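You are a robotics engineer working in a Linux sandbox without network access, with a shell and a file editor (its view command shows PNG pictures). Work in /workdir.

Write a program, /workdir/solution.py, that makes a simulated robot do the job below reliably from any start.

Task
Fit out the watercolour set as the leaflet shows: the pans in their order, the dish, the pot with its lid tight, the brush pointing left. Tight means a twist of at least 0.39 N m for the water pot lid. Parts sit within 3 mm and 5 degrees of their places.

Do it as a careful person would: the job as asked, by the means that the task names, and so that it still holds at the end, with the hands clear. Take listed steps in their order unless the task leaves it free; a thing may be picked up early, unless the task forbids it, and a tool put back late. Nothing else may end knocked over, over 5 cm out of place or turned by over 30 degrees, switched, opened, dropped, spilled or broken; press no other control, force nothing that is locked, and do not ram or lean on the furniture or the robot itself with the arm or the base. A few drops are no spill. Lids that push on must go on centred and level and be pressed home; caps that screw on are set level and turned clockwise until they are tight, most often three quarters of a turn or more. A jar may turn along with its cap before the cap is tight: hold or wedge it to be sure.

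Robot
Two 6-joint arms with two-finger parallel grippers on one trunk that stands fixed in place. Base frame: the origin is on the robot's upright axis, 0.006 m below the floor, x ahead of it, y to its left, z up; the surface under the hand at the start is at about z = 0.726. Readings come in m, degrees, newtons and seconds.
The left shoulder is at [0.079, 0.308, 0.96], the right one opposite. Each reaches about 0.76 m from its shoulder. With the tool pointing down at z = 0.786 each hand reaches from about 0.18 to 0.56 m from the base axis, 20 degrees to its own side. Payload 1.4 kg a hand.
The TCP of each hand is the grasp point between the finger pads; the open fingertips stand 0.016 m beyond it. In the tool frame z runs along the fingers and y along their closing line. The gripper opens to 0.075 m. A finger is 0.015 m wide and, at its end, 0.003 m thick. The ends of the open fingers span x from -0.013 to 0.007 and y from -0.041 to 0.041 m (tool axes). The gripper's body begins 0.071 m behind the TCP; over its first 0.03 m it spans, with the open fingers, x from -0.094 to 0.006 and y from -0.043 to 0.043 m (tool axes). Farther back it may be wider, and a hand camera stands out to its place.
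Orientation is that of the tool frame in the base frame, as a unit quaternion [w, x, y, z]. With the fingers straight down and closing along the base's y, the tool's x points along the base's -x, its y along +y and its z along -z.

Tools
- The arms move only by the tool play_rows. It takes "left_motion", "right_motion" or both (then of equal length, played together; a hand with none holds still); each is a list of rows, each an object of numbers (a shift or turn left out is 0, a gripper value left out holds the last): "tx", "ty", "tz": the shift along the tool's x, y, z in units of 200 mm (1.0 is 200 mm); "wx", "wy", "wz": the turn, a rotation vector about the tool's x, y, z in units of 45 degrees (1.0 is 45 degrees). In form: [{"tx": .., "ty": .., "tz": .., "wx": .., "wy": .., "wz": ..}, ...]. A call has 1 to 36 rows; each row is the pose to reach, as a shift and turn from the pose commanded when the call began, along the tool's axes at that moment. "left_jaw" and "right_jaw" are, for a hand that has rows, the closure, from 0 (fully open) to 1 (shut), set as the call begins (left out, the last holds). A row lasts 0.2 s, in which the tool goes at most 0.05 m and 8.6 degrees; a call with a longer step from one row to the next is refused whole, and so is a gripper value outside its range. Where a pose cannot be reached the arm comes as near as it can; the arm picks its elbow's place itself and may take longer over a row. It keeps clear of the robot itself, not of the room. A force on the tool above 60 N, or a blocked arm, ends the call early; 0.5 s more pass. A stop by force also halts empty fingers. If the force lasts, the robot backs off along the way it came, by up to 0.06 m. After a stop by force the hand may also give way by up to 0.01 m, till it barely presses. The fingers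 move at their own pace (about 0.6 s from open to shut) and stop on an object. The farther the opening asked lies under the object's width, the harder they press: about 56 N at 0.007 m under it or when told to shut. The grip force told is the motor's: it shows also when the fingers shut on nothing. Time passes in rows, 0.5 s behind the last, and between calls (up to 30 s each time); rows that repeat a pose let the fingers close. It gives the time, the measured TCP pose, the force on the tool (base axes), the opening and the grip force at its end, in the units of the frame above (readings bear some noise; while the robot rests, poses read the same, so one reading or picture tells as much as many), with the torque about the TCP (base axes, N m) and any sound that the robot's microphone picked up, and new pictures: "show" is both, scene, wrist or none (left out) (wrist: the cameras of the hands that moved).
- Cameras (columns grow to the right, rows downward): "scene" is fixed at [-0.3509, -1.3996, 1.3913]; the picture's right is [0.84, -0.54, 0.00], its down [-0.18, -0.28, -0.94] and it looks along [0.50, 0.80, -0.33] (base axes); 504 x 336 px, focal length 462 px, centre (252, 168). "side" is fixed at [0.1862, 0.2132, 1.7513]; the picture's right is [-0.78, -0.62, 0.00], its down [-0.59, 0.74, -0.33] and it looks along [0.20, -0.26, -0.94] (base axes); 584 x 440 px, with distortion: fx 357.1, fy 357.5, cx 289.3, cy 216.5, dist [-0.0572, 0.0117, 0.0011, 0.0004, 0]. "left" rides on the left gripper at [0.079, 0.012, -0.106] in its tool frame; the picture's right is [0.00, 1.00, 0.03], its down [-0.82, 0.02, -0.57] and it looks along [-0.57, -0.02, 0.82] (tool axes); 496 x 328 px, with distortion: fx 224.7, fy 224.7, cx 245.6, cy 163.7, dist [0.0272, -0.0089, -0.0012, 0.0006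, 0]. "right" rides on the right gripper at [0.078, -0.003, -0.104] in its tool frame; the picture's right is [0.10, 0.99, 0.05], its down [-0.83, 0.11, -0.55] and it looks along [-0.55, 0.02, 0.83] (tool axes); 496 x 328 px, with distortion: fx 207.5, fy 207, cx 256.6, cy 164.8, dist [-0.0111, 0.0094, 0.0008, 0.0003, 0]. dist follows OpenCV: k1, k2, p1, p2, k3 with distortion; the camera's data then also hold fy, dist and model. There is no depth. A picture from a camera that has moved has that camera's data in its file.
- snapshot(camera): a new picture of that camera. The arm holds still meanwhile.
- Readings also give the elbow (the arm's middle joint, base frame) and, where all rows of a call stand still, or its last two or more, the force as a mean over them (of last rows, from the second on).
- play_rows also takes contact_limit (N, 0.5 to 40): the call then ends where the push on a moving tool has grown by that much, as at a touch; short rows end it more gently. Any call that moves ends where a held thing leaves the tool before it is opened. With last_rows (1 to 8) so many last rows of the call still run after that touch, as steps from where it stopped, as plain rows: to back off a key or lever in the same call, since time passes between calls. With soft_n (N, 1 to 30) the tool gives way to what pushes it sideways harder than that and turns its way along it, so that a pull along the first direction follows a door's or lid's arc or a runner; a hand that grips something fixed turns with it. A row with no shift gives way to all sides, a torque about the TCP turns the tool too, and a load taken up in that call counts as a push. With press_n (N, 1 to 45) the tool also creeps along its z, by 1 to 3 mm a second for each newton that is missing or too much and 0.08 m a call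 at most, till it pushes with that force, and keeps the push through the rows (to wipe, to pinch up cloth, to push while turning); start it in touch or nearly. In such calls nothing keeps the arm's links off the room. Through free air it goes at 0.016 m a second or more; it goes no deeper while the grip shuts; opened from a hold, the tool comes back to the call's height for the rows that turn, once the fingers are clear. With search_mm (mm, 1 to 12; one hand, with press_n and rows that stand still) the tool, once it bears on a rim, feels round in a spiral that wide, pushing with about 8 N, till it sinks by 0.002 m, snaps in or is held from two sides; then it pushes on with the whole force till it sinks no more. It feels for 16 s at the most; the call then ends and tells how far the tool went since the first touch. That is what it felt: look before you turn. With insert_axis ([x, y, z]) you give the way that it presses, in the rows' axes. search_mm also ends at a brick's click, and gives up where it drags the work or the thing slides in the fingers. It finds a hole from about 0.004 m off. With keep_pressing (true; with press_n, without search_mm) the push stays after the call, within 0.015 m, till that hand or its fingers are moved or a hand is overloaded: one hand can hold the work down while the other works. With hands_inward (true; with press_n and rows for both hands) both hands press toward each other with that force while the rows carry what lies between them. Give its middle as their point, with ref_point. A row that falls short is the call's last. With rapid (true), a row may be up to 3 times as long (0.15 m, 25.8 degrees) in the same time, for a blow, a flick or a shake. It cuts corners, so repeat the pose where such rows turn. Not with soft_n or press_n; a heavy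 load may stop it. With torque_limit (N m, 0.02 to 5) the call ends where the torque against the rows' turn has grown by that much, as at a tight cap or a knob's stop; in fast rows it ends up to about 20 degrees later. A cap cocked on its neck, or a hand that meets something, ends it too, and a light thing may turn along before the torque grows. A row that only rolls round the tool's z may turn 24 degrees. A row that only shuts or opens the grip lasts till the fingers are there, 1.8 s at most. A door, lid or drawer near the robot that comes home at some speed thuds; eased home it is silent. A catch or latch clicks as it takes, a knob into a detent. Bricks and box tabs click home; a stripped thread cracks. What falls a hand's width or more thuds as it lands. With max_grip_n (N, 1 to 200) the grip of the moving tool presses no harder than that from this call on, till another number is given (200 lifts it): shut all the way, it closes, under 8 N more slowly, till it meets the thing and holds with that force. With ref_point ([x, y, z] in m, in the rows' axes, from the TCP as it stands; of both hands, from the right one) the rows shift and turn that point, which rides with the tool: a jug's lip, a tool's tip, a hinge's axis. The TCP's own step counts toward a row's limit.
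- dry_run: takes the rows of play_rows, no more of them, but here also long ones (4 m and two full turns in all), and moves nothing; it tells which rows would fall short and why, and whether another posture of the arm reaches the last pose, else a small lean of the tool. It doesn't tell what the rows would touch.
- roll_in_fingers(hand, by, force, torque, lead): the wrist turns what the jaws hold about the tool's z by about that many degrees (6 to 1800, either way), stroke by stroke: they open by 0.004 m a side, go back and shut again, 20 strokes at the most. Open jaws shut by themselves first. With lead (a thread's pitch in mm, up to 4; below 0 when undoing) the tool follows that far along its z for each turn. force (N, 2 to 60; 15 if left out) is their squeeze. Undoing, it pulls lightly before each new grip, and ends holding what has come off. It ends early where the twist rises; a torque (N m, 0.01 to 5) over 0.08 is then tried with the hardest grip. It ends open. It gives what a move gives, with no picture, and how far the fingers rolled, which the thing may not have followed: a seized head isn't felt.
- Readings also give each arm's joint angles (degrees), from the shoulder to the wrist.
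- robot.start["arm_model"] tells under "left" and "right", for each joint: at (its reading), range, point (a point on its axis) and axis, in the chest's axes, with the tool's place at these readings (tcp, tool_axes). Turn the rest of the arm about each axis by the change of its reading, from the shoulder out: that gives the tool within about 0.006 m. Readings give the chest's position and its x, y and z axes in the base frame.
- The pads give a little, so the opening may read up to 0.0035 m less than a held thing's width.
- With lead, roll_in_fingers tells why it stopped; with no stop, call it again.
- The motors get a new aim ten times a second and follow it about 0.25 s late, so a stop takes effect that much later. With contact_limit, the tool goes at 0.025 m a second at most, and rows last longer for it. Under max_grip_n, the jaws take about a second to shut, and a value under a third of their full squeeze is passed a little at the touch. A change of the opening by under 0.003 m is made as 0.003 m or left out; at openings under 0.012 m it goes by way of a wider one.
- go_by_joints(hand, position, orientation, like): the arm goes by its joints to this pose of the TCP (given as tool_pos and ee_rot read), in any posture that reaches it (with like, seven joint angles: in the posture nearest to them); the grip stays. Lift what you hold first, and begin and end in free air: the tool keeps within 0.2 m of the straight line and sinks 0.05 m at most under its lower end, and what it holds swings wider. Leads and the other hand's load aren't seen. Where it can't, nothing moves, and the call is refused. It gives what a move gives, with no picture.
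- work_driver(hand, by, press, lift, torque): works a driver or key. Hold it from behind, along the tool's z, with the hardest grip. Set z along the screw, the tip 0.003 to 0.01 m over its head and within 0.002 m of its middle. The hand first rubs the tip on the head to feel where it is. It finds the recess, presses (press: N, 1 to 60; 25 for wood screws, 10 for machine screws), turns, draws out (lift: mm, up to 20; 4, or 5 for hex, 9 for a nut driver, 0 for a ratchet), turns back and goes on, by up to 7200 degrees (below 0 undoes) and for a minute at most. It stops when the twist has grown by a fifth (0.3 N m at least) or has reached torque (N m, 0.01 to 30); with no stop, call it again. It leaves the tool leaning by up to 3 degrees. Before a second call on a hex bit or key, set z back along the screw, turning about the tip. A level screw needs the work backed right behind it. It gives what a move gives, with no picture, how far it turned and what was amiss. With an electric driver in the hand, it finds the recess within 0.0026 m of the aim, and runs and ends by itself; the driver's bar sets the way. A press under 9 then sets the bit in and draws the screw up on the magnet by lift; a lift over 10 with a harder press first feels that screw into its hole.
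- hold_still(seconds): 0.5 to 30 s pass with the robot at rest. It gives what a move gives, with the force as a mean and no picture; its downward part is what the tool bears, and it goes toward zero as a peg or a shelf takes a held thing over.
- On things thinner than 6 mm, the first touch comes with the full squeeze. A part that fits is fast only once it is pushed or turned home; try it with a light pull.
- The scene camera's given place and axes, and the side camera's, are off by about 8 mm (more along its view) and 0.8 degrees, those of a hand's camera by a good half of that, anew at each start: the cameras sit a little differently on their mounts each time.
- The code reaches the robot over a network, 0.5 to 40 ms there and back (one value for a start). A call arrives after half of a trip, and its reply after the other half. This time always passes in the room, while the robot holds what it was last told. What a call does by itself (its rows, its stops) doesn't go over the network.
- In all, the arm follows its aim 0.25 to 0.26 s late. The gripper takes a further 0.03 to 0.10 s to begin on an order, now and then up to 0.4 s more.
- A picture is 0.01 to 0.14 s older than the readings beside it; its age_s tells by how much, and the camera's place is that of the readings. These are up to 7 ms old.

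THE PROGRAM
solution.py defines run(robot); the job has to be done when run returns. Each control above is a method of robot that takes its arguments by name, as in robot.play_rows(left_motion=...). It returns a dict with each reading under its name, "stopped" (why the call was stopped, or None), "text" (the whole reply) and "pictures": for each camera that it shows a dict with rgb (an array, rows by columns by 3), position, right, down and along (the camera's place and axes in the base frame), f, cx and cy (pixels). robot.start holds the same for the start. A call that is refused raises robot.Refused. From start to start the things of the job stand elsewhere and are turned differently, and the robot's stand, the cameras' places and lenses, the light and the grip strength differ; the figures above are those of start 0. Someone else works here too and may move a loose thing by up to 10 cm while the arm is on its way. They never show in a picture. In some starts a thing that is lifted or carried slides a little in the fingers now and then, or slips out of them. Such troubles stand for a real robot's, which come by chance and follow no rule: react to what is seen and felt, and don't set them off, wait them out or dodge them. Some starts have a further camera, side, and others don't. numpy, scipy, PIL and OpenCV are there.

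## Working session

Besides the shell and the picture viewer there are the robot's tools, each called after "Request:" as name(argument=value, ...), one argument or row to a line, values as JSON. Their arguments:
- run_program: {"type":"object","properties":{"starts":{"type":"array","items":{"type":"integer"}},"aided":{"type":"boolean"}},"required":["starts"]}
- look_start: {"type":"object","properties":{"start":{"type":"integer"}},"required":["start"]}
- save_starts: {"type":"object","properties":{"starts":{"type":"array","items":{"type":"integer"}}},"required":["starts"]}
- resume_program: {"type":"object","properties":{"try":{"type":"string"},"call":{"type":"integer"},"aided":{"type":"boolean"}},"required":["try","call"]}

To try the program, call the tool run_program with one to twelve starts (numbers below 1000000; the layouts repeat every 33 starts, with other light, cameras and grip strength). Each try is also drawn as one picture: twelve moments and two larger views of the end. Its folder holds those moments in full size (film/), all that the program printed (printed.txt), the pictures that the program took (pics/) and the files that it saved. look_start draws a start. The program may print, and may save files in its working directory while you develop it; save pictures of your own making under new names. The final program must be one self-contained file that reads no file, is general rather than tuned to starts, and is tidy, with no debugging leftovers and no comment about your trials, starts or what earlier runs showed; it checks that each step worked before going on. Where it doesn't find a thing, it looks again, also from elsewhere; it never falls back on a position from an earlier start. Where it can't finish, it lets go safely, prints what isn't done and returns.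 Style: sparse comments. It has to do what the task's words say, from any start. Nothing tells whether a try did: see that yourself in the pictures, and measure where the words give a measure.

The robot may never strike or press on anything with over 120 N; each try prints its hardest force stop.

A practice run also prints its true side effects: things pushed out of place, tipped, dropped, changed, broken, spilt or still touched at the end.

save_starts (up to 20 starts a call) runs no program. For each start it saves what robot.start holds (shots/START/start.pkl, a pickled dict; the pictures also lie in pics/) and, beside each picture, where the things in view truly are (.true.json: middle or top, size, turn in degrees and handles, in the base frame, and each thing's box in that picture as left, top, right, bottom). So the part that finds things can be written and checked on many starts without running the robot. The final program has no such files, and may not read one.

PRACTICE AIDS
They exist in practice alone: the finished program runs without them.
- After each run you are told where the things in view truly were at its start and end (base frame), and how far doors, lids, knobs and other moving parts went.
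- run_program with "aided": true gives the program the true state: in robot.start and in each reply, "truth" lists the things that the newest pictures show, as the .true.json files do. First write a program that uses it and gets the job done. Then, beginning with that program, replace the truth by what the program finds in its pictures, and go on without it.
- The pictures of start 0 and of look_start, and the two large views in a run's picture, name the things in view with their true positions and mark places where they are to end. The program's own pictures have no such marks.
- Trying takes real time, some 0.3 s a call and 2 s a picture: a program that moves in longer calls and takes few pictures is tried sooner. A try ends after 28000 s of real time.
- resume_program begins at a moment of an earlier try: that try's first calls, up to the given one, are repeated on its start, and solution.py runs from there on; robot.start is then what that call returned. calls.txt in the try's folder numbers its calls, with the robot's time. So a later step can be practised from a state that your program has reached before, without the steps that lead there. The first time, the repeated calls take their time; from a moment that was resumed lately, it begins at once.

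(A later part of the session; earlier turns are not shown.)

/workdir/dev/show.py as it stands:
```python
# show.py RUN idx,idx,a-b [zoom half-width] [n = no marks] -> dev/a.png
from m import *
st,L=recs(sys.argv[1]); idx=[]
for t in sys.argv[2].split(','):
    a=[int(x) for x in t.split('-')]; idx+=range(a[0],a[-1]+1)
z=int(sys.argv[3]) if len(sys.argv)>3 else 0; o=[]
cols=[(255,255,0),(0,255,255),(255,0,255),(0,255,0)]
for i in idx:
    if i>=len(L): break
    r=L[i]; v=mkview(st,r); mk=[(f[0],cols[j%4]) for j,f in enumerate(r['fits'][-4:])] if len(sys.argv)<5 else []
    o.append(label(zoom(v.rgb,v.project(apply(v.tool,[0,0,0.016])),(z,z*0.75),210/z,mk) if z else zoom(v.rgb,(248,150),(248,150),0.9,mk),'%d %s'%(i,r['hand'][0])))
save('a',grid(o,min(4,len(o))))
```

```bash
cd /workdir/runs && grep -E " (ST|regrip|HOME|TROUBLE|CALL)" 017_start0/notes.txt | sed 's/call .*//; s/(\[0.45., -0.09., 0.75.\],//' | cut -c1-150; grep -E " (AT|HOME|plan|TROUBLE|CALL)" 017_start1/notes.txt | cut -c1-110; cd ../dev; python show.py 017_start1 52,56,58,62 50; cp a.png b.png;  python show.py 017_start6 66,70,74,80 50; python -c "
import cv2,numpy as np
a=cv2.imread('a.png');b=cv2.imread('b.png');cv2.imwrite('a.png',np.vstack([b,a]))"
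```

```text
#53 HOME pot 0.481 2.63 0.103 [-1.3 -0.46 2.29]
#81 ST in F [5.6, 0.1, 8.1] M [0.11, -0.01, -0.03] Mz -0.049 slack -0.0956 pot (153.0, 0) lid 0.789 0 rel 0 H  -30.0, 0) 
#82 ST press F [5.2, 1.0, 9.2] M [0.11, 0.07, 0.0] Mz -0.0127 slack -0.719 pot (153.0, 0) lid 0.789 0 rel 0 H  -30.0, 0) 
#83 ST turn F [-5.5, -3.6, 7.0] M [0.08, -0.06, 0.06] Mz 0.0401 slack -0.0522 pot (150.0, 0) lid 0.789 0 rel 324 H  -30.0, 0) 
#84 ST turn F [-3.4, -2.0, 8.2] M [-0.03, -0.14, 0.11] Mz 0.0765 slack 0.137 pot (150.0, 0) lid 0.789 0 rel 284 H  -30.0, 0) 
#85 regrip [3.24 5.3 5.59]
#86 regrip [-2.52 -0.47 -4.34]
#87 regrip [3.97 1.85 2.14]
#89 ST press F [-0.6, 0.7, 7.5] M [-0.01, -0.09, 0.0] Mz 0.00862 slack 0.171 pot (150.0, 0) lid 0.789 0 rel 283 H  -30.0, 0) 
#90 ST turn F [-6.0, -5.2, 7.1] M [0.06, 0.0, 0.14] Mz 0.128 slack 0.615 pot (145.0, 0) lid 0.788 0 rel 220 H  -30.0, 0) 
#91 ST turn F [1.6, -0.7, 6.7] M [0.06, -0.03, 0.09] Mz 0.0833 slack 0.999 pot (144.0, 1) lid 0.788 1 rel 151 H  -30.0, 0) 
#92 regrip [7.86 5.54 2.98]
#93 regrip [-2.21 -1.01 -4.66]
#94 regrip [ 1.9 0.62 -1.34]
#96 ST press F [5.0, 2.0, 9.7] M [-0.06, 0.24, -0.03] Mz -0.0408 slack -0.306 pot (144.0, 0) lid 0.787 0 rel 151 H  -30.0, 0) 
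#97 ST turn F [4.6, 1.8, 9.9] M [-0.07, 0.15, 0.1] Mz 0.125 slack 0.307 pot (121.0, 0) lid 0.787 0 rel 106 H  -30.0, 0) 
#98 ST turn F [-7.4, -2.1, 6.4] M [-0.01, 0.03, 0.08] Mz 0.0842 slack 1.01 pot (113.0, 0) lid 0.787 0 rel 44 H  -30.0, 0) 
#99 regrip [3.03 1.5 6.47]
#100 regrip [-2.99 -0.74 -2.3 ]
#101 regrip [2.9 1.73 1.63]
#103 ST press F [-1.1, 1.0, 7.5] M [-0.03, 0.02, -0.09] Mz -0.0869 slack 0.127 pot (113.0, 0) lid 0.787 0 rel 44 H  -30.0, 0) 
#104 ST turn F [4.0, 0.7, 10.7] M [0.06, 0.15, 0.1] Mz 0.106 slack 0.373 pot (102.0, 0) lid 0.786 0 rel 347 H  -30.0, 0) 
#105 ST turn F [-7.1, -3.5, 5.0] M [0.03, -0.05, 0.1] Mz 0.0876 slack 0.648 pot (93.0, 1) lid 0.786 1 rel 285 H  -30.0, 0) 
#106 regrip [3.06 2.78 2.1 ]
#107 regrip [-1.29 0.3 -3.63]
#108 regrip [ 2.13 0.56 -1.14]
#110 ST PRESS 0 F [4.3, 0.9, 14.3] M [0.05, 0.18, -0.05] Mz -0.07 slack -2.43 pot (93.0, 0) lid 0.786 0 rel 285 H  -30.0, 0) 
#111 ST tilted F [4.1, 1.4, 14.5] M [-0.01, 0.21, -0.01] Mz -0.0255 slack -2.43 pot (93.0, 0) lid 0.786 0 rel 285 H  -30.0, 0) 
#112 ST turn F [-5.6, -3.8, 10.2] M [0.17, 0.07, 0.15] Mz 0.12 slack -2.42 pot (73.0, 0) lid 0.786 0 rel 277 H  -30.0, 0) 
#113 ST turn F [-1.1, -1.4, 13.1] M [0.03, 0.1, 0.2] Mz 0.2 slack -2.3 pot (45.0, 0) lid 0.786 0 rel 275 H  -30.0, 0) 
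#114 ST turn F [2.8, 0.6, 12.0] M [0.07, -0.09, 0.18] Mz 0.154 slack -2.41 pot (15.0, 0) lid 0.786 0 rel 275 H  -30.0, 0) 
#115 regrip [0.47 5.45 3.68]
#116 regrip [ 0.2 0.89 -0.29]
#117 ST PRESS 3 F [-6.8, -3.8, 7.4] M [0.05, -0.03, -0.01] Mz -0.0052 slack -0.309 pot (15.0, 0) lid 0.786 0 rel 275 H  -30.0, 0) 
#118 ST tilted F [4.4, 0.8, 11.4] M [0.14, 0.28, 0.09] Mz 0.0588 slack -1.35 pot (15.0, 3) lid 0.787 3 rel 275 H  -30.0, 0) 
#119 ST turn F [-3.5, -1.8, 8.9] M [0.07, 0.16, 0.08] Mz 0.06 slack -1.39 pot (-14.0, 3) lid 0.787 4 rel 275 H  -30.0, 0) 
#120 ST turn F [-4.6, -2.4, 7.6] M [0.09, 0.17, 0.11] Mz 0.0901 slack -1.43 pot (-44.0, 3) lid 0.787 3 rel 275 H  -30.0, 0) 
#121 ST turn F [2.1, -0.2, 11.3] M [0.05, 0.14, 0.11] Mz 0.106 slack -1.32 pot (-74.0, 3) lid 0.787 3 rel 276 H  -30.0, 0) 
#122 regrip [1.26 0.68 3.98]
#123 regrip [1.16 0.31 1.44]
#124 regrip [-2.04 -1.02 -2.76]
#126 ST PRESS 6 F [3.7, 1.5, 11.5] M [-0.04, 0.26, -0.02] Mz -0.0482 slack -1.91 pot (-76.0, 1) lid 0.786 1 rel 275 H  -30.0, 0) 
#127 ST tilted F [2.2, 0.8, 13.8] M [0.22, 0.32, 0.03] Mz 0.0375 slack -2.91 pot (-76.0, 6) lid 0.787 6 rel 276 H  -30.0, 0) 
#128 ST turn F [1.9, 1.9, 15.1] M [0.19, 0.28, 0.18] Mz 0.16 slack -3.07 pot (-104.0, 7) lid 0.788 7 rel 275 H  -30.0, 0) 
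#129 ST turn F [-4.2, -1.7, 13.0] M [0.11, 0.24, 0.13] Mz 0.102 slack -3.27 pot (-134.0, 7) lid 0.788 7 rel 274 H  -30.0, 0) 
#130 ST turn F [-0.1, -0.4, 14.3] M [0.16, 0.23, 0.18] Mz 0.142 slack -3.45 pot (-163.0, 7) lid 0.788 7 rel 274 H  -30.0, 0) 
#131 regrip [-3.91 -0.69 4.2 ]
#132 regrip [1.32 1.39 4.3 ]
#133 regrip [0.34 0.99 0.93]
#135 ST PRESS 9 F [3.6, 1.3, 10.8] M [0.04, 0.17, 0.0] Mz -0.00998 slack -0.964 pot (-165.0, 0) lid 0.786 0 rel 274 H  -30.0, 0) 
#136 ST tilted F [1.6, 0.3, 14.0] M [0.19, 0.22, 0.07] Mz 0.0801 slack -2.93 pot (-164.0, 9) lid 0.788 9 rel 273 H  -30.0, 0) 
#137 ST turn F [1.4, 0.9, 13.7] M [0.24, 0.25, 0.19] Mz 0.175 slack -3.16 pot (167.0, 10) lid 0.788 10 rel 273 H  -30.0, 0) 
#138 ST turn F [-5.5, -3.1, 12.5] M [0.1, 0.23, 0.08] Mz 0.0637 slack -2.91 pot (136.0, 9) lid 0.788 9 rel 274 H  -30.0, 0) 
#139 ST turn F [-0.9, 0.9, 14.8] M [0.22, 0.24, 0.04] Mz -0.000286 slack -2.54 pot (106.0, 9) lid 0.788 9 rel 275 H  -30.0, 0) 
#140 regrip [-1.66 -1.7 3.71]
#141 regrip [ 0.76 -0.9 0.04]
#39 plan pot 0.00444 0.00222 0.00222 0.00222 right pitch 10 width 41.5 False
#45 AT [-0.27 -1.8 7.75 -0.42 0.07 0.23] slack 1.03 F [-0.2, -1.0, 2.2]
#46 AT [-0.62 0.41 4.23 -0.01 0.03 0.01] slack 1.8 F [-0.6, -0.2, 0.9]
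#47 AT [-0.6 -0.33 -0.75 -0.06 -0.05 -0.16] slack 1.38 F [0.3, 0.0, 1.5]
#48 AT [-0.51 -0.35 -2.6 0.02 -0.02 -0.13] slack 2 F [-1.9, -0.3, 1.5]
#49 AT [ 0.02 0.51 -5.31 0.13 -0.13 -0.33] slack 2.25 F [-1.4, 0.2, 1.3]
#50 AT [ 0.08 0.31 -6.22 0.17 -0.09 -0.31] slack 1.11 F [-0.8, 0.5, 2.6]
#51 AT [ 0.4 -0.59 -7.48 -0.07 -0.12 -0.04] slack 1.38 F [-2.4, -0.9, 1.9]
#52 AT [ 0.72 -0.37 -10.58 -0.23 -0.2 -0.05] slack 2.92 F [-3.9, -1.4, 1.1]
#53 AT [ 0.3 0.51 -12.36 0.05 -0.06 0.23] slack 1.78 F [0.5, 2.2, 3.1]
#54 HOME pot 1.13 2.18 0.0833 [-0.74 0.5 2.29]
#54 plan lid 0.00444 0.00222 0.00222 0.00222 right pitch 10 width 42.3 False
#61 AT [ 0.26 1.71 7.26 0.35 0.06 -0.05] slack 0.689 F [0.1, -0.8, 2.6]
#62 AT [-0.13 0.62 4.38 0.32 0.09 0.12] slack 1.25 F [0.4, -0.4, 3.2]
#63 AT [-0.28 -0.29 0.7 -0.24 -0.06 0.26] slack -0.0567 F [-2.7, -0.6, 8.6]
#64 AT [-0.44 -0.04 0.65 -0.14 -0.06 0.22] slack -0.568 F [-1.6, -0.1, 10.1]
#65 AT [-0.48 0.04 0.64 -0.13 -0.04 0.22] slack -0.886 F [-3.2, -0.8, 11.2]
#66 AT [-0.41 0.07 0.5 0.4 0.12 0.15] slack -0.0865 F [-1.9, 0.8, 12.4]
#67 AT [-0.37 0.99 0.56 0.29 0.06 0.04] slack -0.618 F [-5.0, -0.1, 12.3]
#68 AT [-0.11 1.19 0.46 0.33 -0. -0.01] slack -0.435 F [-4.0, -0.6, 12.0]
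#69 AT [ 0.05 1.61 0.62 0.22 0.16 -0.2 ] slack -0.386 F [-4.2, 0.1, 11.3]
#70 AT [ 0.3 1.87 0.56 -0.07 -0.06 -0.27] slack -0.555 F [-2.6, -0.4, 13.1]
#71 AT [-0.17 0.22 0.42 0.54 -0.11 0.2 ] slack -0.37 F [1.3, 1.4, 10.7]
#72 AT [ 0.04 0.79 0.37 0.56 -0.1 0.1 ] slack -0.434 F [-2.6, -0.2, 10.4]
```

View /workdir/dev/a.png

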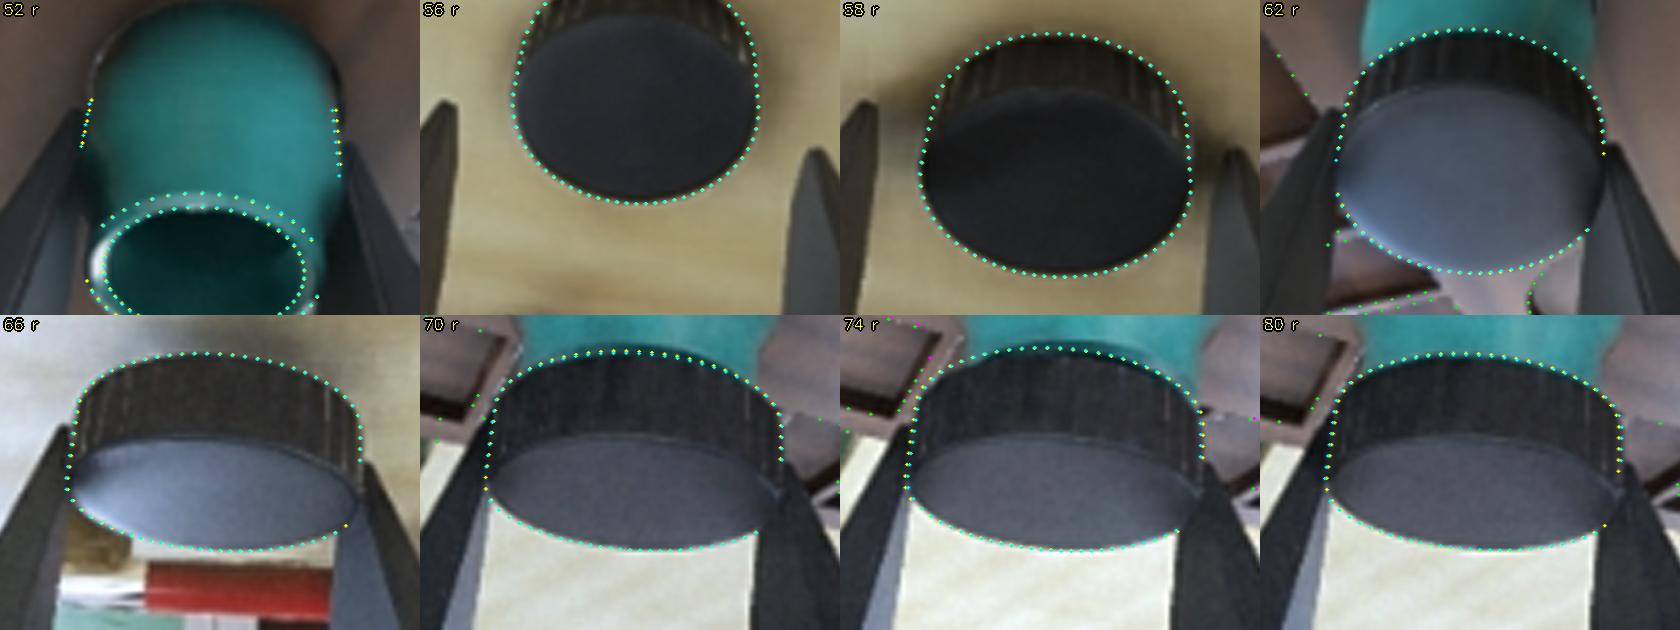

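```bash
cd /workdir/dev && wc -l src/*.py && cat src/10_geom.py src/30_edges.py src/40_shapes.py
```

```text
  163 src/10_geom.py
   57 src/20_kin.py
  140 src/30_edges.py
  141 src/40_shapes.py
  182 src/50_detect.py
  233 src/60_hand.py
  162 src/65_parts.py
  245 src/70_bench.py
   81 src/80_plan.py
  189 src/85_handle.py
   67 src/90_job.py
 1660 total
import contextlib
import functools
import itertools
import re

import cv2
import numpy as np
from scipy.linalg import block_diag
from scipy.optimize import least_squares, linear_sum_assignment

MM = 1e-3
DEG = np.pi / 180
EX, EY, EZ = np.eye(3)


# ---------------------------------------------------------------- geometry

def unit(v):
    v = np.asarray(v, float)
    return v / np.maximum(np.linalg.norm(v, axis=-1, keepdims=True), 1e-12)


def norm(v):
    return np.linalg.norm(v, axis=-1)


def wrap(a, period=2 * np.pi):
    return (a + period / 2) % period - period / 2


def rot(v):
    return cv2.Rodrigues(np.asarray(v, float))[0]


def rotvec(R):
    return cv2.Rodrigues(np.ascontiguousarray(R[:3, :3]))[0].ravel()


def pose(R=None, p=(0, 0, 0)):
    T = np.eye(4)
    if R is not None:
        T[:3, :3] = R[:3, :3]
    T[:3, 3] = p
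    return T


def spread(mm, degrees):
    return np.r_[np.ones(3) * mm * MM, np.ones(3) * degrees * DEG]


def squared(R):
    u, _, vt = np.linalg.svd(np.asarray(R, float)[:3, :3])
    return u @ vt


def shift(*p):
    return pose(None, np.ravel(p))


def turn(v):
    return pose(rot(v))


def inv(T):
    return pose(T[:3, :3].T, -T[:3, :3].T @ T[:3, 3])


def apply(T, P):
    return np.asarray(P, float) @ T[:3, :3].T + T[:3, 3]


def nudge(T, d):
    """Shift by d[:3] and turn by d[3:] about the frame's own origin, in the parent's axes."""
    return pose(rot(d[3:6]) @ T[:3, :3], T[:3, 3] + d[:3])


def gap_between(A, B):
    """The nudge that takes A to B."""
    return np.r_[B[:3, 3] - A[:3, 3], rotvec(B[:3, :3] @ A[:3, :3].T)]


def heading(T):
    return np.arctan2(T[1, 0], T[0, 0])


def swing(a, b):
    """The shortest turn that takes direction a to direction b."""
    c = np.cross(a, b)
    return rot(unit(c) * np.arctan2(norm(c), np.dot(a, b)))


def levelled(T):
    return pose(swing(T[:3, 2], EZ) @ T[:3, :3], T[:3, 3])


def slope(T):
    return np.arccos(np.clip(T[2, 2], -1, 1))


def from_quaternion(q):
    q = unit(q)
    return rot(unit(q[1:]) * 2 * np.arctan2(norm(q[1:]), q[0]))


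def to_quaternion(T):
    v = rotvec(T)
    return np.r_[np.cos(norm(v) / 2), unit(v) * np.sin(norm(v) / 2)]


class View:
    """One picture with its lens and its pose T in the base frame."""

    def __init__(self, pic):
        self.rgb = np.ascontiguousarray(pic["rgb"][..., :3], np.uint8)
        self.h, self.w = self.rgb.shape[:2]
        self.f = np.array([pic["f"], pic.get("fy", pic["f"])], float)
        self.c = np.array([pic["cx"], pic["cy"]], float) - 0.5
        self.dist = np.array(pic.get("dist", np.zeros(5)), float)
        self.T = pose(squared(np.column_stack([pic["right"], pic["down"], pic["along"]])), pic["position"])
        self.free = np.ones((self.h, self.w), np.uint8)
        self.white = np.percentile(self.rgb[::3, ::3].mean(2), 98)
        self.soft = cv2.GaussianBlur(self.rgb.astype(np.float32), (0, 0), 0.6)

    def lens(self, C):
        z = np.maximum(C[..., 2], 1e-3)
        x, y = np.clip(C[..., 0] / z, -2.2, 2.2), np.clip(C[..., 1] / z, -2.2, 2.2)
        k1, k2, p1, p2, k3 = self.dist
        r = np.minimum(x * x + y * y, 2.6)
        g = 1 + r * (k1 + r * (k2 + r * k3))
        return np.stack([x * g + 2 * p1 * x * y + p2 * (r + 2 * x * x),
                         y * g + 2 * p2 * x * y + p1 * (r + 2 * y * y)], -1) * self.f + self.c

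    def project(self, P):
        return self.lens(apply(inv(self.T), P))

    def rays(self, uv):
        uv = np.asarray(uv, float)
        C = np.concatenate([(uv - self.c) / self.f, np.ones(uv.shape[:-1] + (1,))], -1)
        for _ in range(12):
            C[..., :2] += 0.8 * (uv - self.lens(C)) / self.f
        return C @ self.T[:3, :3].T

    def on_plane(self, uv, z):
        d = self.rays(uv)
        return self.T[:3, 3] + d * ((z - self.T[2, 3]) / np.minimum(d[..., 2:], -1e-3))

    def sees(self, uv, margin=2):
        u, v = np.rint(uv[..., 0]).astype(int), np.rint(uv[..., 1]).astype(int)
        inside = (u >= margin) & (u < self.w - margin) & (v >= margin) & (v < self.h - margin)
        return inside & (self.free[np.clip(v, 0, self.h - 1), np.clip(u, 0, self.w - 1)] > 0)

    def sample(self, uv, image=None):
        grid = np.asarray(uv, np.float32)
        image = self.soft if image is None else image
        out = cv2.remap(image, grid if grid.ndim == 3 else grid[None], None, cv2.INTER_LINEAR,
                        borderMode=cv2.BORDER_REPLICATE)
        return out if grid.ndim == 3 else out[0]

    def plan(self, T, xs, ys):
        """The picture laid onto the xy plane of frame T (rows along y), and where it is valid."""
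        X, Y = np.meshgrid(xs, ys)
        uv = self.project(apply(T, np.stack([X, Y, 0 * X], -1)))
        return self.sample(uv), self.sees(uv)
# ---------------------------------------------------------------- edge fitting
# An edge model has one row per sample: point, tangent, direction to the inner side,
# the change of colour on going inward (zero: any), and a label.

DARKER, LIGHTER, ANY = -np.ones(3) / 3, np.ones(3) / 3, np.zeros(3)
BLEED = 0.5  # Blur moves an edge toward its darker side, by about this many pixels at full contrast.


def edges(points, tangent, inward, change, label=0):
    out = np.zeros((len(points), 13))
    out[:, :3], out[:, 3:6], out[:, 6:9], out[:, 9:12], out[:, 12] = points, tangent, inward, change, label
    return out


def line(a, b, inward, change, step, label=0, trim=0.0):
    a, b = np.asarray(a, float), np.asarray(b, float)
    along, length = unit(b - a), norm(b - a) - 2 * trim
    n = max(1, int(round(length / step)))
    return edges(a + np.outer(trim + (np.arange(n) + 0.5) / n * length, along), along, inward, change, label)


def ring(centre, radius, change, n=36, label=0):
    a = np.arange(n) * 2 * np.pi / n
    out = np.column_stack([np.cos(a), np.sin(a), 0 * a])
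    return edges(np.asarray(centre) + radius * out, np.cross(EZ, out), -out, change, label)


def rectangle(centre, hx, hy, change, step, label=0, trim=0.0):
    corners = np.asarray(centre) + np.array([[hx, hy, 0], [-hx, hy, 0], [-hx, -hy, 0], [hx, -hy, 0]])
    return np.vstack([line(corners[i], corners[(i + 1) % 4], inward, change, step, label, trim)
                      for i, inward in enumerate((-EY, EX, EY, -EX))])


def facing(model, eye):
    """How squarely an upright outer wall at each sample faces the eye (below 0: away from it)."""
    return -np.sum(model[:, 6:9] * unit(eye - model[:, :3]), 1)


def scaled(model, k):
    model = np.vstack(model) if isinstance(model, list) else model.copy()
    model[:, :3] *= k
    return model


def drawn(view, model, T):
    """Where the samples fall in the picture, their normals there, and which can be seen."""
    C = inv(view.T) @ T
    P = apply(C, model[:, :3])
    uv = view.lens(P)
    along = unit(view.lens(P + 1e-4 * model[:, 3:6] @ C[:3, :3].T) - uv)
    inward = view.lens(P + 1e-4 * model[:, 6:9] @ C[:3, :3].T) - uv
    normal = along[:, ::-1] * [1, -1]
    normal *= np.where(np.sum(normal * inward, 1) < 0, -1, 1)[:, None]
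    return uv, normal, view.sees(uv, 3) & (P[:, 2] > 0.03)


def find_edges(view, model, T, reach):
    """For each sample the likeliest edge along its normal, with that edge's strength and its step in brightness."""
    uv, normal, seen = drawn(view, model, T)
    steps = np.arange(-np.ceil(2 * reach) - 2, np.ceil(2 * reach) + 3) / 2
    grid = uv[:, None] + steps[:, None] * normal[:, None]
    side = normal[:, None, ::-1] * [1, -1]
    colour = sum(view.sample(grid + k * side) for k in (-1, 0, 1)) / 3
    change, steps = colour[:, 2:] - colour[:, :-2], steps[1:-1]
    response = np.where(model[:, 9:12].any(1)[:, None], np.einsum("nkc,nc->nk", change, model[:, 9:12]),
                        norm(change) / 1.7)
    response /= colour.mean((1, 2))[:, None] + 30
    left, mid, right = response[:, :-2], response[:, 1:-1], response[:, 2:]
    peaks = np.where((mid >= left) & (mid > right), np.maximum(mid, 0), 0)
    k = np.argmax(peaks * np.exp(-0.5 * (steps[1:-1] / (0.7 * reach)) ** 2), 1)
    i = np.arange(len(k))
    bend = np.minimum(left[i, k] - 2 * mid[i, k] + right[i, k], -1e-6)
    offset = steps[1:-1][k] + np.clip(0.25 * (left[i, k] - right[i, k]) / bend, -0.5, 0.5)
    target = uv + offset[:, None] * normal
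    outer, inner = [view.sample(target + d * normal).mean(1) + 5 for d in (-1.5, 1.5)]
    return target, normal, peaks[i, k] * seen, (inner - outer) / (inner + outer), seen


def sweep(view, model, T, moves):
    """How well the model matches the picture when shifted by each of the moves."""
    uv, normal, seen = drawn(view, model, T)
    near = (np.abs(uv - view.c) < [view.w * 0.62, view.h * 0.62]).all(1)
    near &= np.cumsum(near) % max(1, near.sum() // 130) == 0
    if near.sum() < 5:
        return np.zeros(len(moves))
    model, normal = model[near], normal[near]
    if not hasattr(view, "slopes"):
        soft = cv2.GaussianBlur(view.soft, (0, 0), 0.8)
        level = cv2.blur(soft.mean(2), (7, 7))[..., None] + 30
        view.slopes = [cv2.Sobel(soft, cv2.CV_32F, *d) / 8 / level for d in ((1, 0), (0, 1))]
    uv = view.project(apply(T, model[:, :3])[None] + moves[:, None])
    change = sum(view.sample(uv, view.slopes[k]) * normal[:, k, None].astype(np.float32) for k in (0, 1))
    response = np.where(model[:, 9:12].any(1), np.einsum("mnc,nc->mn", change, model[:, 9:12]), norm(change) / 2.5)
    return (np.tanh(response / 0.06) * view.sees(uv)).mean(1)


class Fit:
    def __init__(self, T, support=0.0, count=0, closeness=0.0, data=None):
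        self.T, self.support, self.count, self.closeness, self.data = T, support, count, closeness, data


def fit_pose(view, shape, T, sigma, search=0.0, turns=(0,), reaches=(3, 2, 1.5)):
    """Fit shape(eye), an edge model, to the picture; sigma tells how far its pose may lie from T, in T's axes."""
    prior, axes = T, block_diag(T[:3, :3], T[:3, :3], 1)
    model_at = lambda T: shape(apply(inv(T), view.T[:3, 3]))
    if search:
        model = model_at(T)
        seen = drawn(view, model, T)[2]
        middle = apply(T, model[seen, :3].mean(0)) if seen.any() else T[:3, 3]
        step = max(1.5 * norm(middle - view.T[:3, 3]) / view.f[0], search / 16)
        span = np.arange(-np.ceil(search / step), np.ceil(search / step) + 1) * step
        moves = np.array([(x, y, 0) for x in span for y in span if np.hypot(x, y) <= search + step / 2])
        best = -np.inf
        for start in [shift(middle) @ turn(EZ * a) @ shift(-middle) @ T for a in turns]:
            score = sweep(view, model_at(start), start, moves) - 0.02 * (norm(moves) / search) ** 2
            if score.max() > best:
                best, T = score.max(), shift(moves[score.argmax()]) @ start
    weight_prior, bleed = axes / np.r_[sigma, 0.1] ** 2 @ axes.T, BLEED
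    for reach in reaches:
        model = model_at(T)
        target, normal, strength, contrast, seen = find_edges(view, model, T, reach)
        good = strength > 0.012
        if good.sum() < 8:
            return Fit(T)
        P, normal, target, contrast = model[good, :3], normal[good], target[good], contrast[good]
        trust = np.minimum(strength[good] / 0.07, 1.0)
        for _ in range(4):
            W = apply(T, P)
            now = view.project(W)
            error = np.sum((target - now) * normal, 1) + bleed * contrast
            J = np.column_stack([np.sum((view.project(W + 1e-5 * e) - now) * normal, 1) for e in np.eye(3)]) / 1e-5
            J = np.hstack([J, np.cross(W - T[:3, 3], J), -contrast[:, None]])
            w = trust / (1 + (error / (0.35 * reach)) ** 2) / 0.6 ** 2
            d = np.linalg.solve(J.T @ (J * w[:, None]) + weight_prior,
                                J.T @ (w * error) - weight_prior @ np.r_[gap_between(prior, T), bleed - BLEED])
            T, bleed = nudge(T, d), bleed + d[6]
        error = error - J @ d
    agree = (np.abs(error) < 0.9) & (trust > 0.3)
    closeness = np.exp(-2 * error[agree] ** 2).sum() / seen.sum()
    return Fit(T, agree.sum() / seen.sum(), int(agree.sum()), closeness, (model[good], target, error, trust))
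# ---------------------------------------------------------------- shapes (mm, at scale 1)

FINGER_OUTER = np.array([[6.3, 2.3, 16], [6.4, 3.4, 10], [6.7, 5.07, 0], [6.85, 6.23, -8], [7, 7.75, -14],
                         [7.2, 12.24, -25], [7.5, 17.33, -38], [7.7, 21, -48], [7.7, 22, -64]])
FINGER_INNER = np.array([[6.3, 0, 16], [-5.4, 0, 16], [-9.4, 0, 12], [-19.6, 0, 0], [-28.2, 0, -14],
                         [-37.4, 0, -28], [-60, 0, -45], [-95, 0, -52]])

HOLDER_X, HOLDER_Y, HOLDER_Z = 135.0, 84.75, 21.0
POCKET_PITCH, POCKET_X, POCKET_Y, POCKET_ROW = 31.87, 14.0, 21.72, 50.15
DISH_SEAT, DISH_SEAT_R = (-53.1, -17.4), 26.7
POT_SEAT, POT_SEAT_R = (53.1, -17.4), 21.8
CRADLE_XS, CRADLE_Y, CRADLE_Z = (-27.1, 65.7), -68.55, 13.5


def finger_outlines(gap):
    for side in (-1, 1):
        yield side, *[(part + [0, gap / 2 / MM, 0]) * [1, side, 1] for part in (FINGER_OUTER, FINGER_INNER)]


def finger_shape(gap):
    parts = []
    for side, outer, inner in finger_outlines(gap):
        parts += [line(outer[i], outer[i + 1], -side * EY, DARKER, norm(outer[i] - outer[i + 1]) / 5) for i in range(6)]
        parts += [line(inner[i], inner[i + 1], side * EY, DARKER, norm(inner[i] - inner[i + 1]) / 4) for i in range(5)]
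        parts.append(edges([(outer[0] + inner[0]) / 2] * 4, EY, -EZ, DARKER))
    return scaled(parts, MM)


def blank(view, points, margin=2):
    """Mark the part of the picture that these points cover as hidden."""
    hull = cv2.convexHull(np.rint(view.project(points)).astype(np.int32))
    cv2.fillConvexPoly(view.free, hull, 0)
    cv2.polylines(view.free, [hull], True, 0, 2 * margin)


def blank_gripper(view, tool, gap):
    for _, outer, inner in finger_outlines(gap):
        blank(view, apply(tool, np.vstack([outer[:5], inner]) * MM))
        blank(view, apply(tool, np.vstack([outer[4:], inner[4:]]) * MM))
    wide = gap / 2 / MM + 26
    blank(view, apply(tool, np.array(list(itertools.product((-90, 8), (-wide, wide), (-63, -95)))) * MM))


def pocket_middle(i):
    return np.array([(i - 3.5) * POCKET_PITCH, POCKET_ROW, 0])


def holder_shape(eye, k):
    """The holder's frame lies in its top face, with the pockets toward +y and the dish toward -x."""
    top = rectangle((0, 0, 0), HOLDER_X, HOLDER_Y, ANY, 5, 20, 3)
    wall = facing(top, eye / k)
    foot = top[wall > 0.03]
    foot[:, 2], foot[:, 9:12], foot[:, 12] = -HOLDER_Z, DARKER, 21
    top[wall > 0, 9:12] = LIGHTER
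    parts = [top[(wall < -0.02) | (wall > 0.25)], foot]
    parts += [rectangle(pocket_middle(i), POCKET_X, POCKET_Y, DARKER, 5, i, 3) for i in range(8)]
    parts += [ring((*DISH_SEAT, 0), DISH_SEAT_R, DARKER, 36, 8), ring((*POT_SEAT, 0), POT_SEAT_R, DARKER, 36, 9)]
    return scaled(parts, k)


WHITER, TEALER = np.array([0.25, 0.2, 0.55]), np.array([-1.0, 0.3, 0.6])
PAN_X, PAN_Y, PAN_Z = 13.52, 21.22, 13.6
DISH_R, DISH_Z = 26.04, 17.36
LID_R, LID_Z = 21.6, 12.53
POT_R, POT_Z = 21.22, 48.2
DISH_PROFILE = np.array([[0.5, DISH_R], [16.5, 25.8]])  # depth under the top, radius
LID_PROFILE = np.array([[0.3, LID_R], [LID_Z, LID_R]])
POT_PROFILE = np.array([[1, 17.8], [9, 17], [18, POT_R], [46, 21]])
BRUSH_R = 5.55
BRUSH_PROFILE = np.array([[-96.4, 0.2], [-88, 4.2], [-80, 5.4], [-72, 5.9], [-65.5, 4.7], [-34.4, 4.95], [10, 5.5],
                          [45, 5.2], [70, 4.55], [96.4, 2.4]])
BOARD_X, BOARD_Y, BOARD_Z = 125.0, 337.5, 8.8


def paint_shape(eye, k, ink):
    paint = rectangle((0, 0, 0), 11.52, 19.38, ink, 1.6, 0, 1.5)
    paint[facing(paint, eye / k) > 0, 2] = -0.3
    return scaled(paint, k)


def pan_shape(eye, k, ink):
    shell = rectangle((0, 0, -0.3), PAN_X, PAN_Y, WHITER, 2.2, 1, 2)
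    wall = facing(shell, eye / k)
    shell[wall > 0.05, :3] += 0.3 * shell[wall > 0.05, 6:9] - 12.45 * EZ
    parts = [shell[wall > -0.45]]
    for sx, sy in itertools.product((-1, 1), repeat=2):
        shows_side, shows_end = sx * eye[0] > PAN_X * k, sy * eye[1] > PAN_Y * k
        if shows_side != shows_end:
            parts.append(line((sx * PAN_X, sy * PAN_Y, 0), (sx * (PAN_X - 0.3), sy * (PAN_Y - 0.3), -13),
                              -sy * EY if shows_side else -sx * EX, WHITER, 1.6, 2, 1.5))
    return np.vstack([paint_shape(eye, k, ink), scaled(parts, k)])


def silhouette(profile, eye, change, label=0, n=72):
    """The outline of a turned body, as seen from somewhere above it."""
    depth = np.linspace(profile[0, 0], profile[-1, 0], 40)
    radius = np.interp(depth, *profile.T)
    out = ring((0, 0, 0), 1, ANY, 180)[np.arange(181) % 180, :3]
    i = np.argmax((radius - (out @ eye)[:, None]) / (max(eye[2], 1) + depth), 1)
    P = out * radius[i, None] - np.outer(depth[i], EZ)
    walked = np.r_[0, np.cumsum(norm(np.cross(np.diff(P, axis=0), unit(eye))))]
    at = lambda t: np.column_stack([np.interp((np.arange(n) + t) / n * walked[-1], walked, c) for c in P.T])
    return edges(at(0.5), unit(at(1) - at(0)), -unit(at(0.5) * [1, 1, 0]), change, label)


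def dish_shape(eye, k):
    lip = ring((0, 0, -0.5), 25.86, WHITER, 60)
    return scaled([ring((0, 0, -0.5), 22.9, -WHITER, 60), lip[facing(lip, eye / k) > 0.2],
                   silhouette(DISH_PROFILE, eye / k, WHITER)], k)


def lid_shape(eye, k, change=DARKER):
    return scaled(silhouette(LID_PROFILE, eye / k, change), k)


def pot_shape(eye, k):
    """The glaze mirrors the ground near the foot, so only the lip and the sides are of use."""
    body, mouth = silhouette(POT_PROFILE, eye / k, TEALER, 1, 84), ring((0, 0, -0.8), 14.88, DARKER, 48)
    wall = facing(mouth, eye / k)
    return scaled([mouth, ring((0, 0, -1), 17.87, TEALER, 48, 1)[wall < -0.25],
                   ring((0, 0, -0.8), 17.55, LIGHTER, 48, 1)[wall > 0.3], body[np.abs(body[:, 2] + 28) < 11]], k)


def brush_shape(eye, k):
    """The brush's x runs from the hair to the end of the handle."""
    toward, red = unit(eye * [0, 1, 1]), (0.5, -0.9, -0.1)
    across = np.cross(EX, toward)
    parts = []
    for xs, change, label in ((np.arange(-32, 94, 3.0), red, 0), (np.arange(-92, -67, 3.0), DARKER, 1)):
        radius = np.interp(xs, *BRUSH_PROFILE.T)
        parts += [edges(np.outer(xs, EX) + np.outer(radius * side, across), EX, -side * across, change, label)
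                  for side in (-1, 1)]
    for a in np.linspace(-0.8, 0.8, 7):
        out = np.cos(a) * toward + np.sin(a) * across
        for x, radius, inward, change in ((-34.4, 5, EX, red), (-65.5, 4.7, -EX, DARKER), (96.2, 1, -EX, red)):
            parts.append(edges([x * EX + radius * out], np.cross(EX, out), inward, change, 2))
    return scaled(parts, k)


def board_shape(eye, k):
    return scaled(rectangle((0, 0, 0), BOARD_X, BOARD_Y, (0.8, 0.1, 0.1), 8, 0, 5), k)
```

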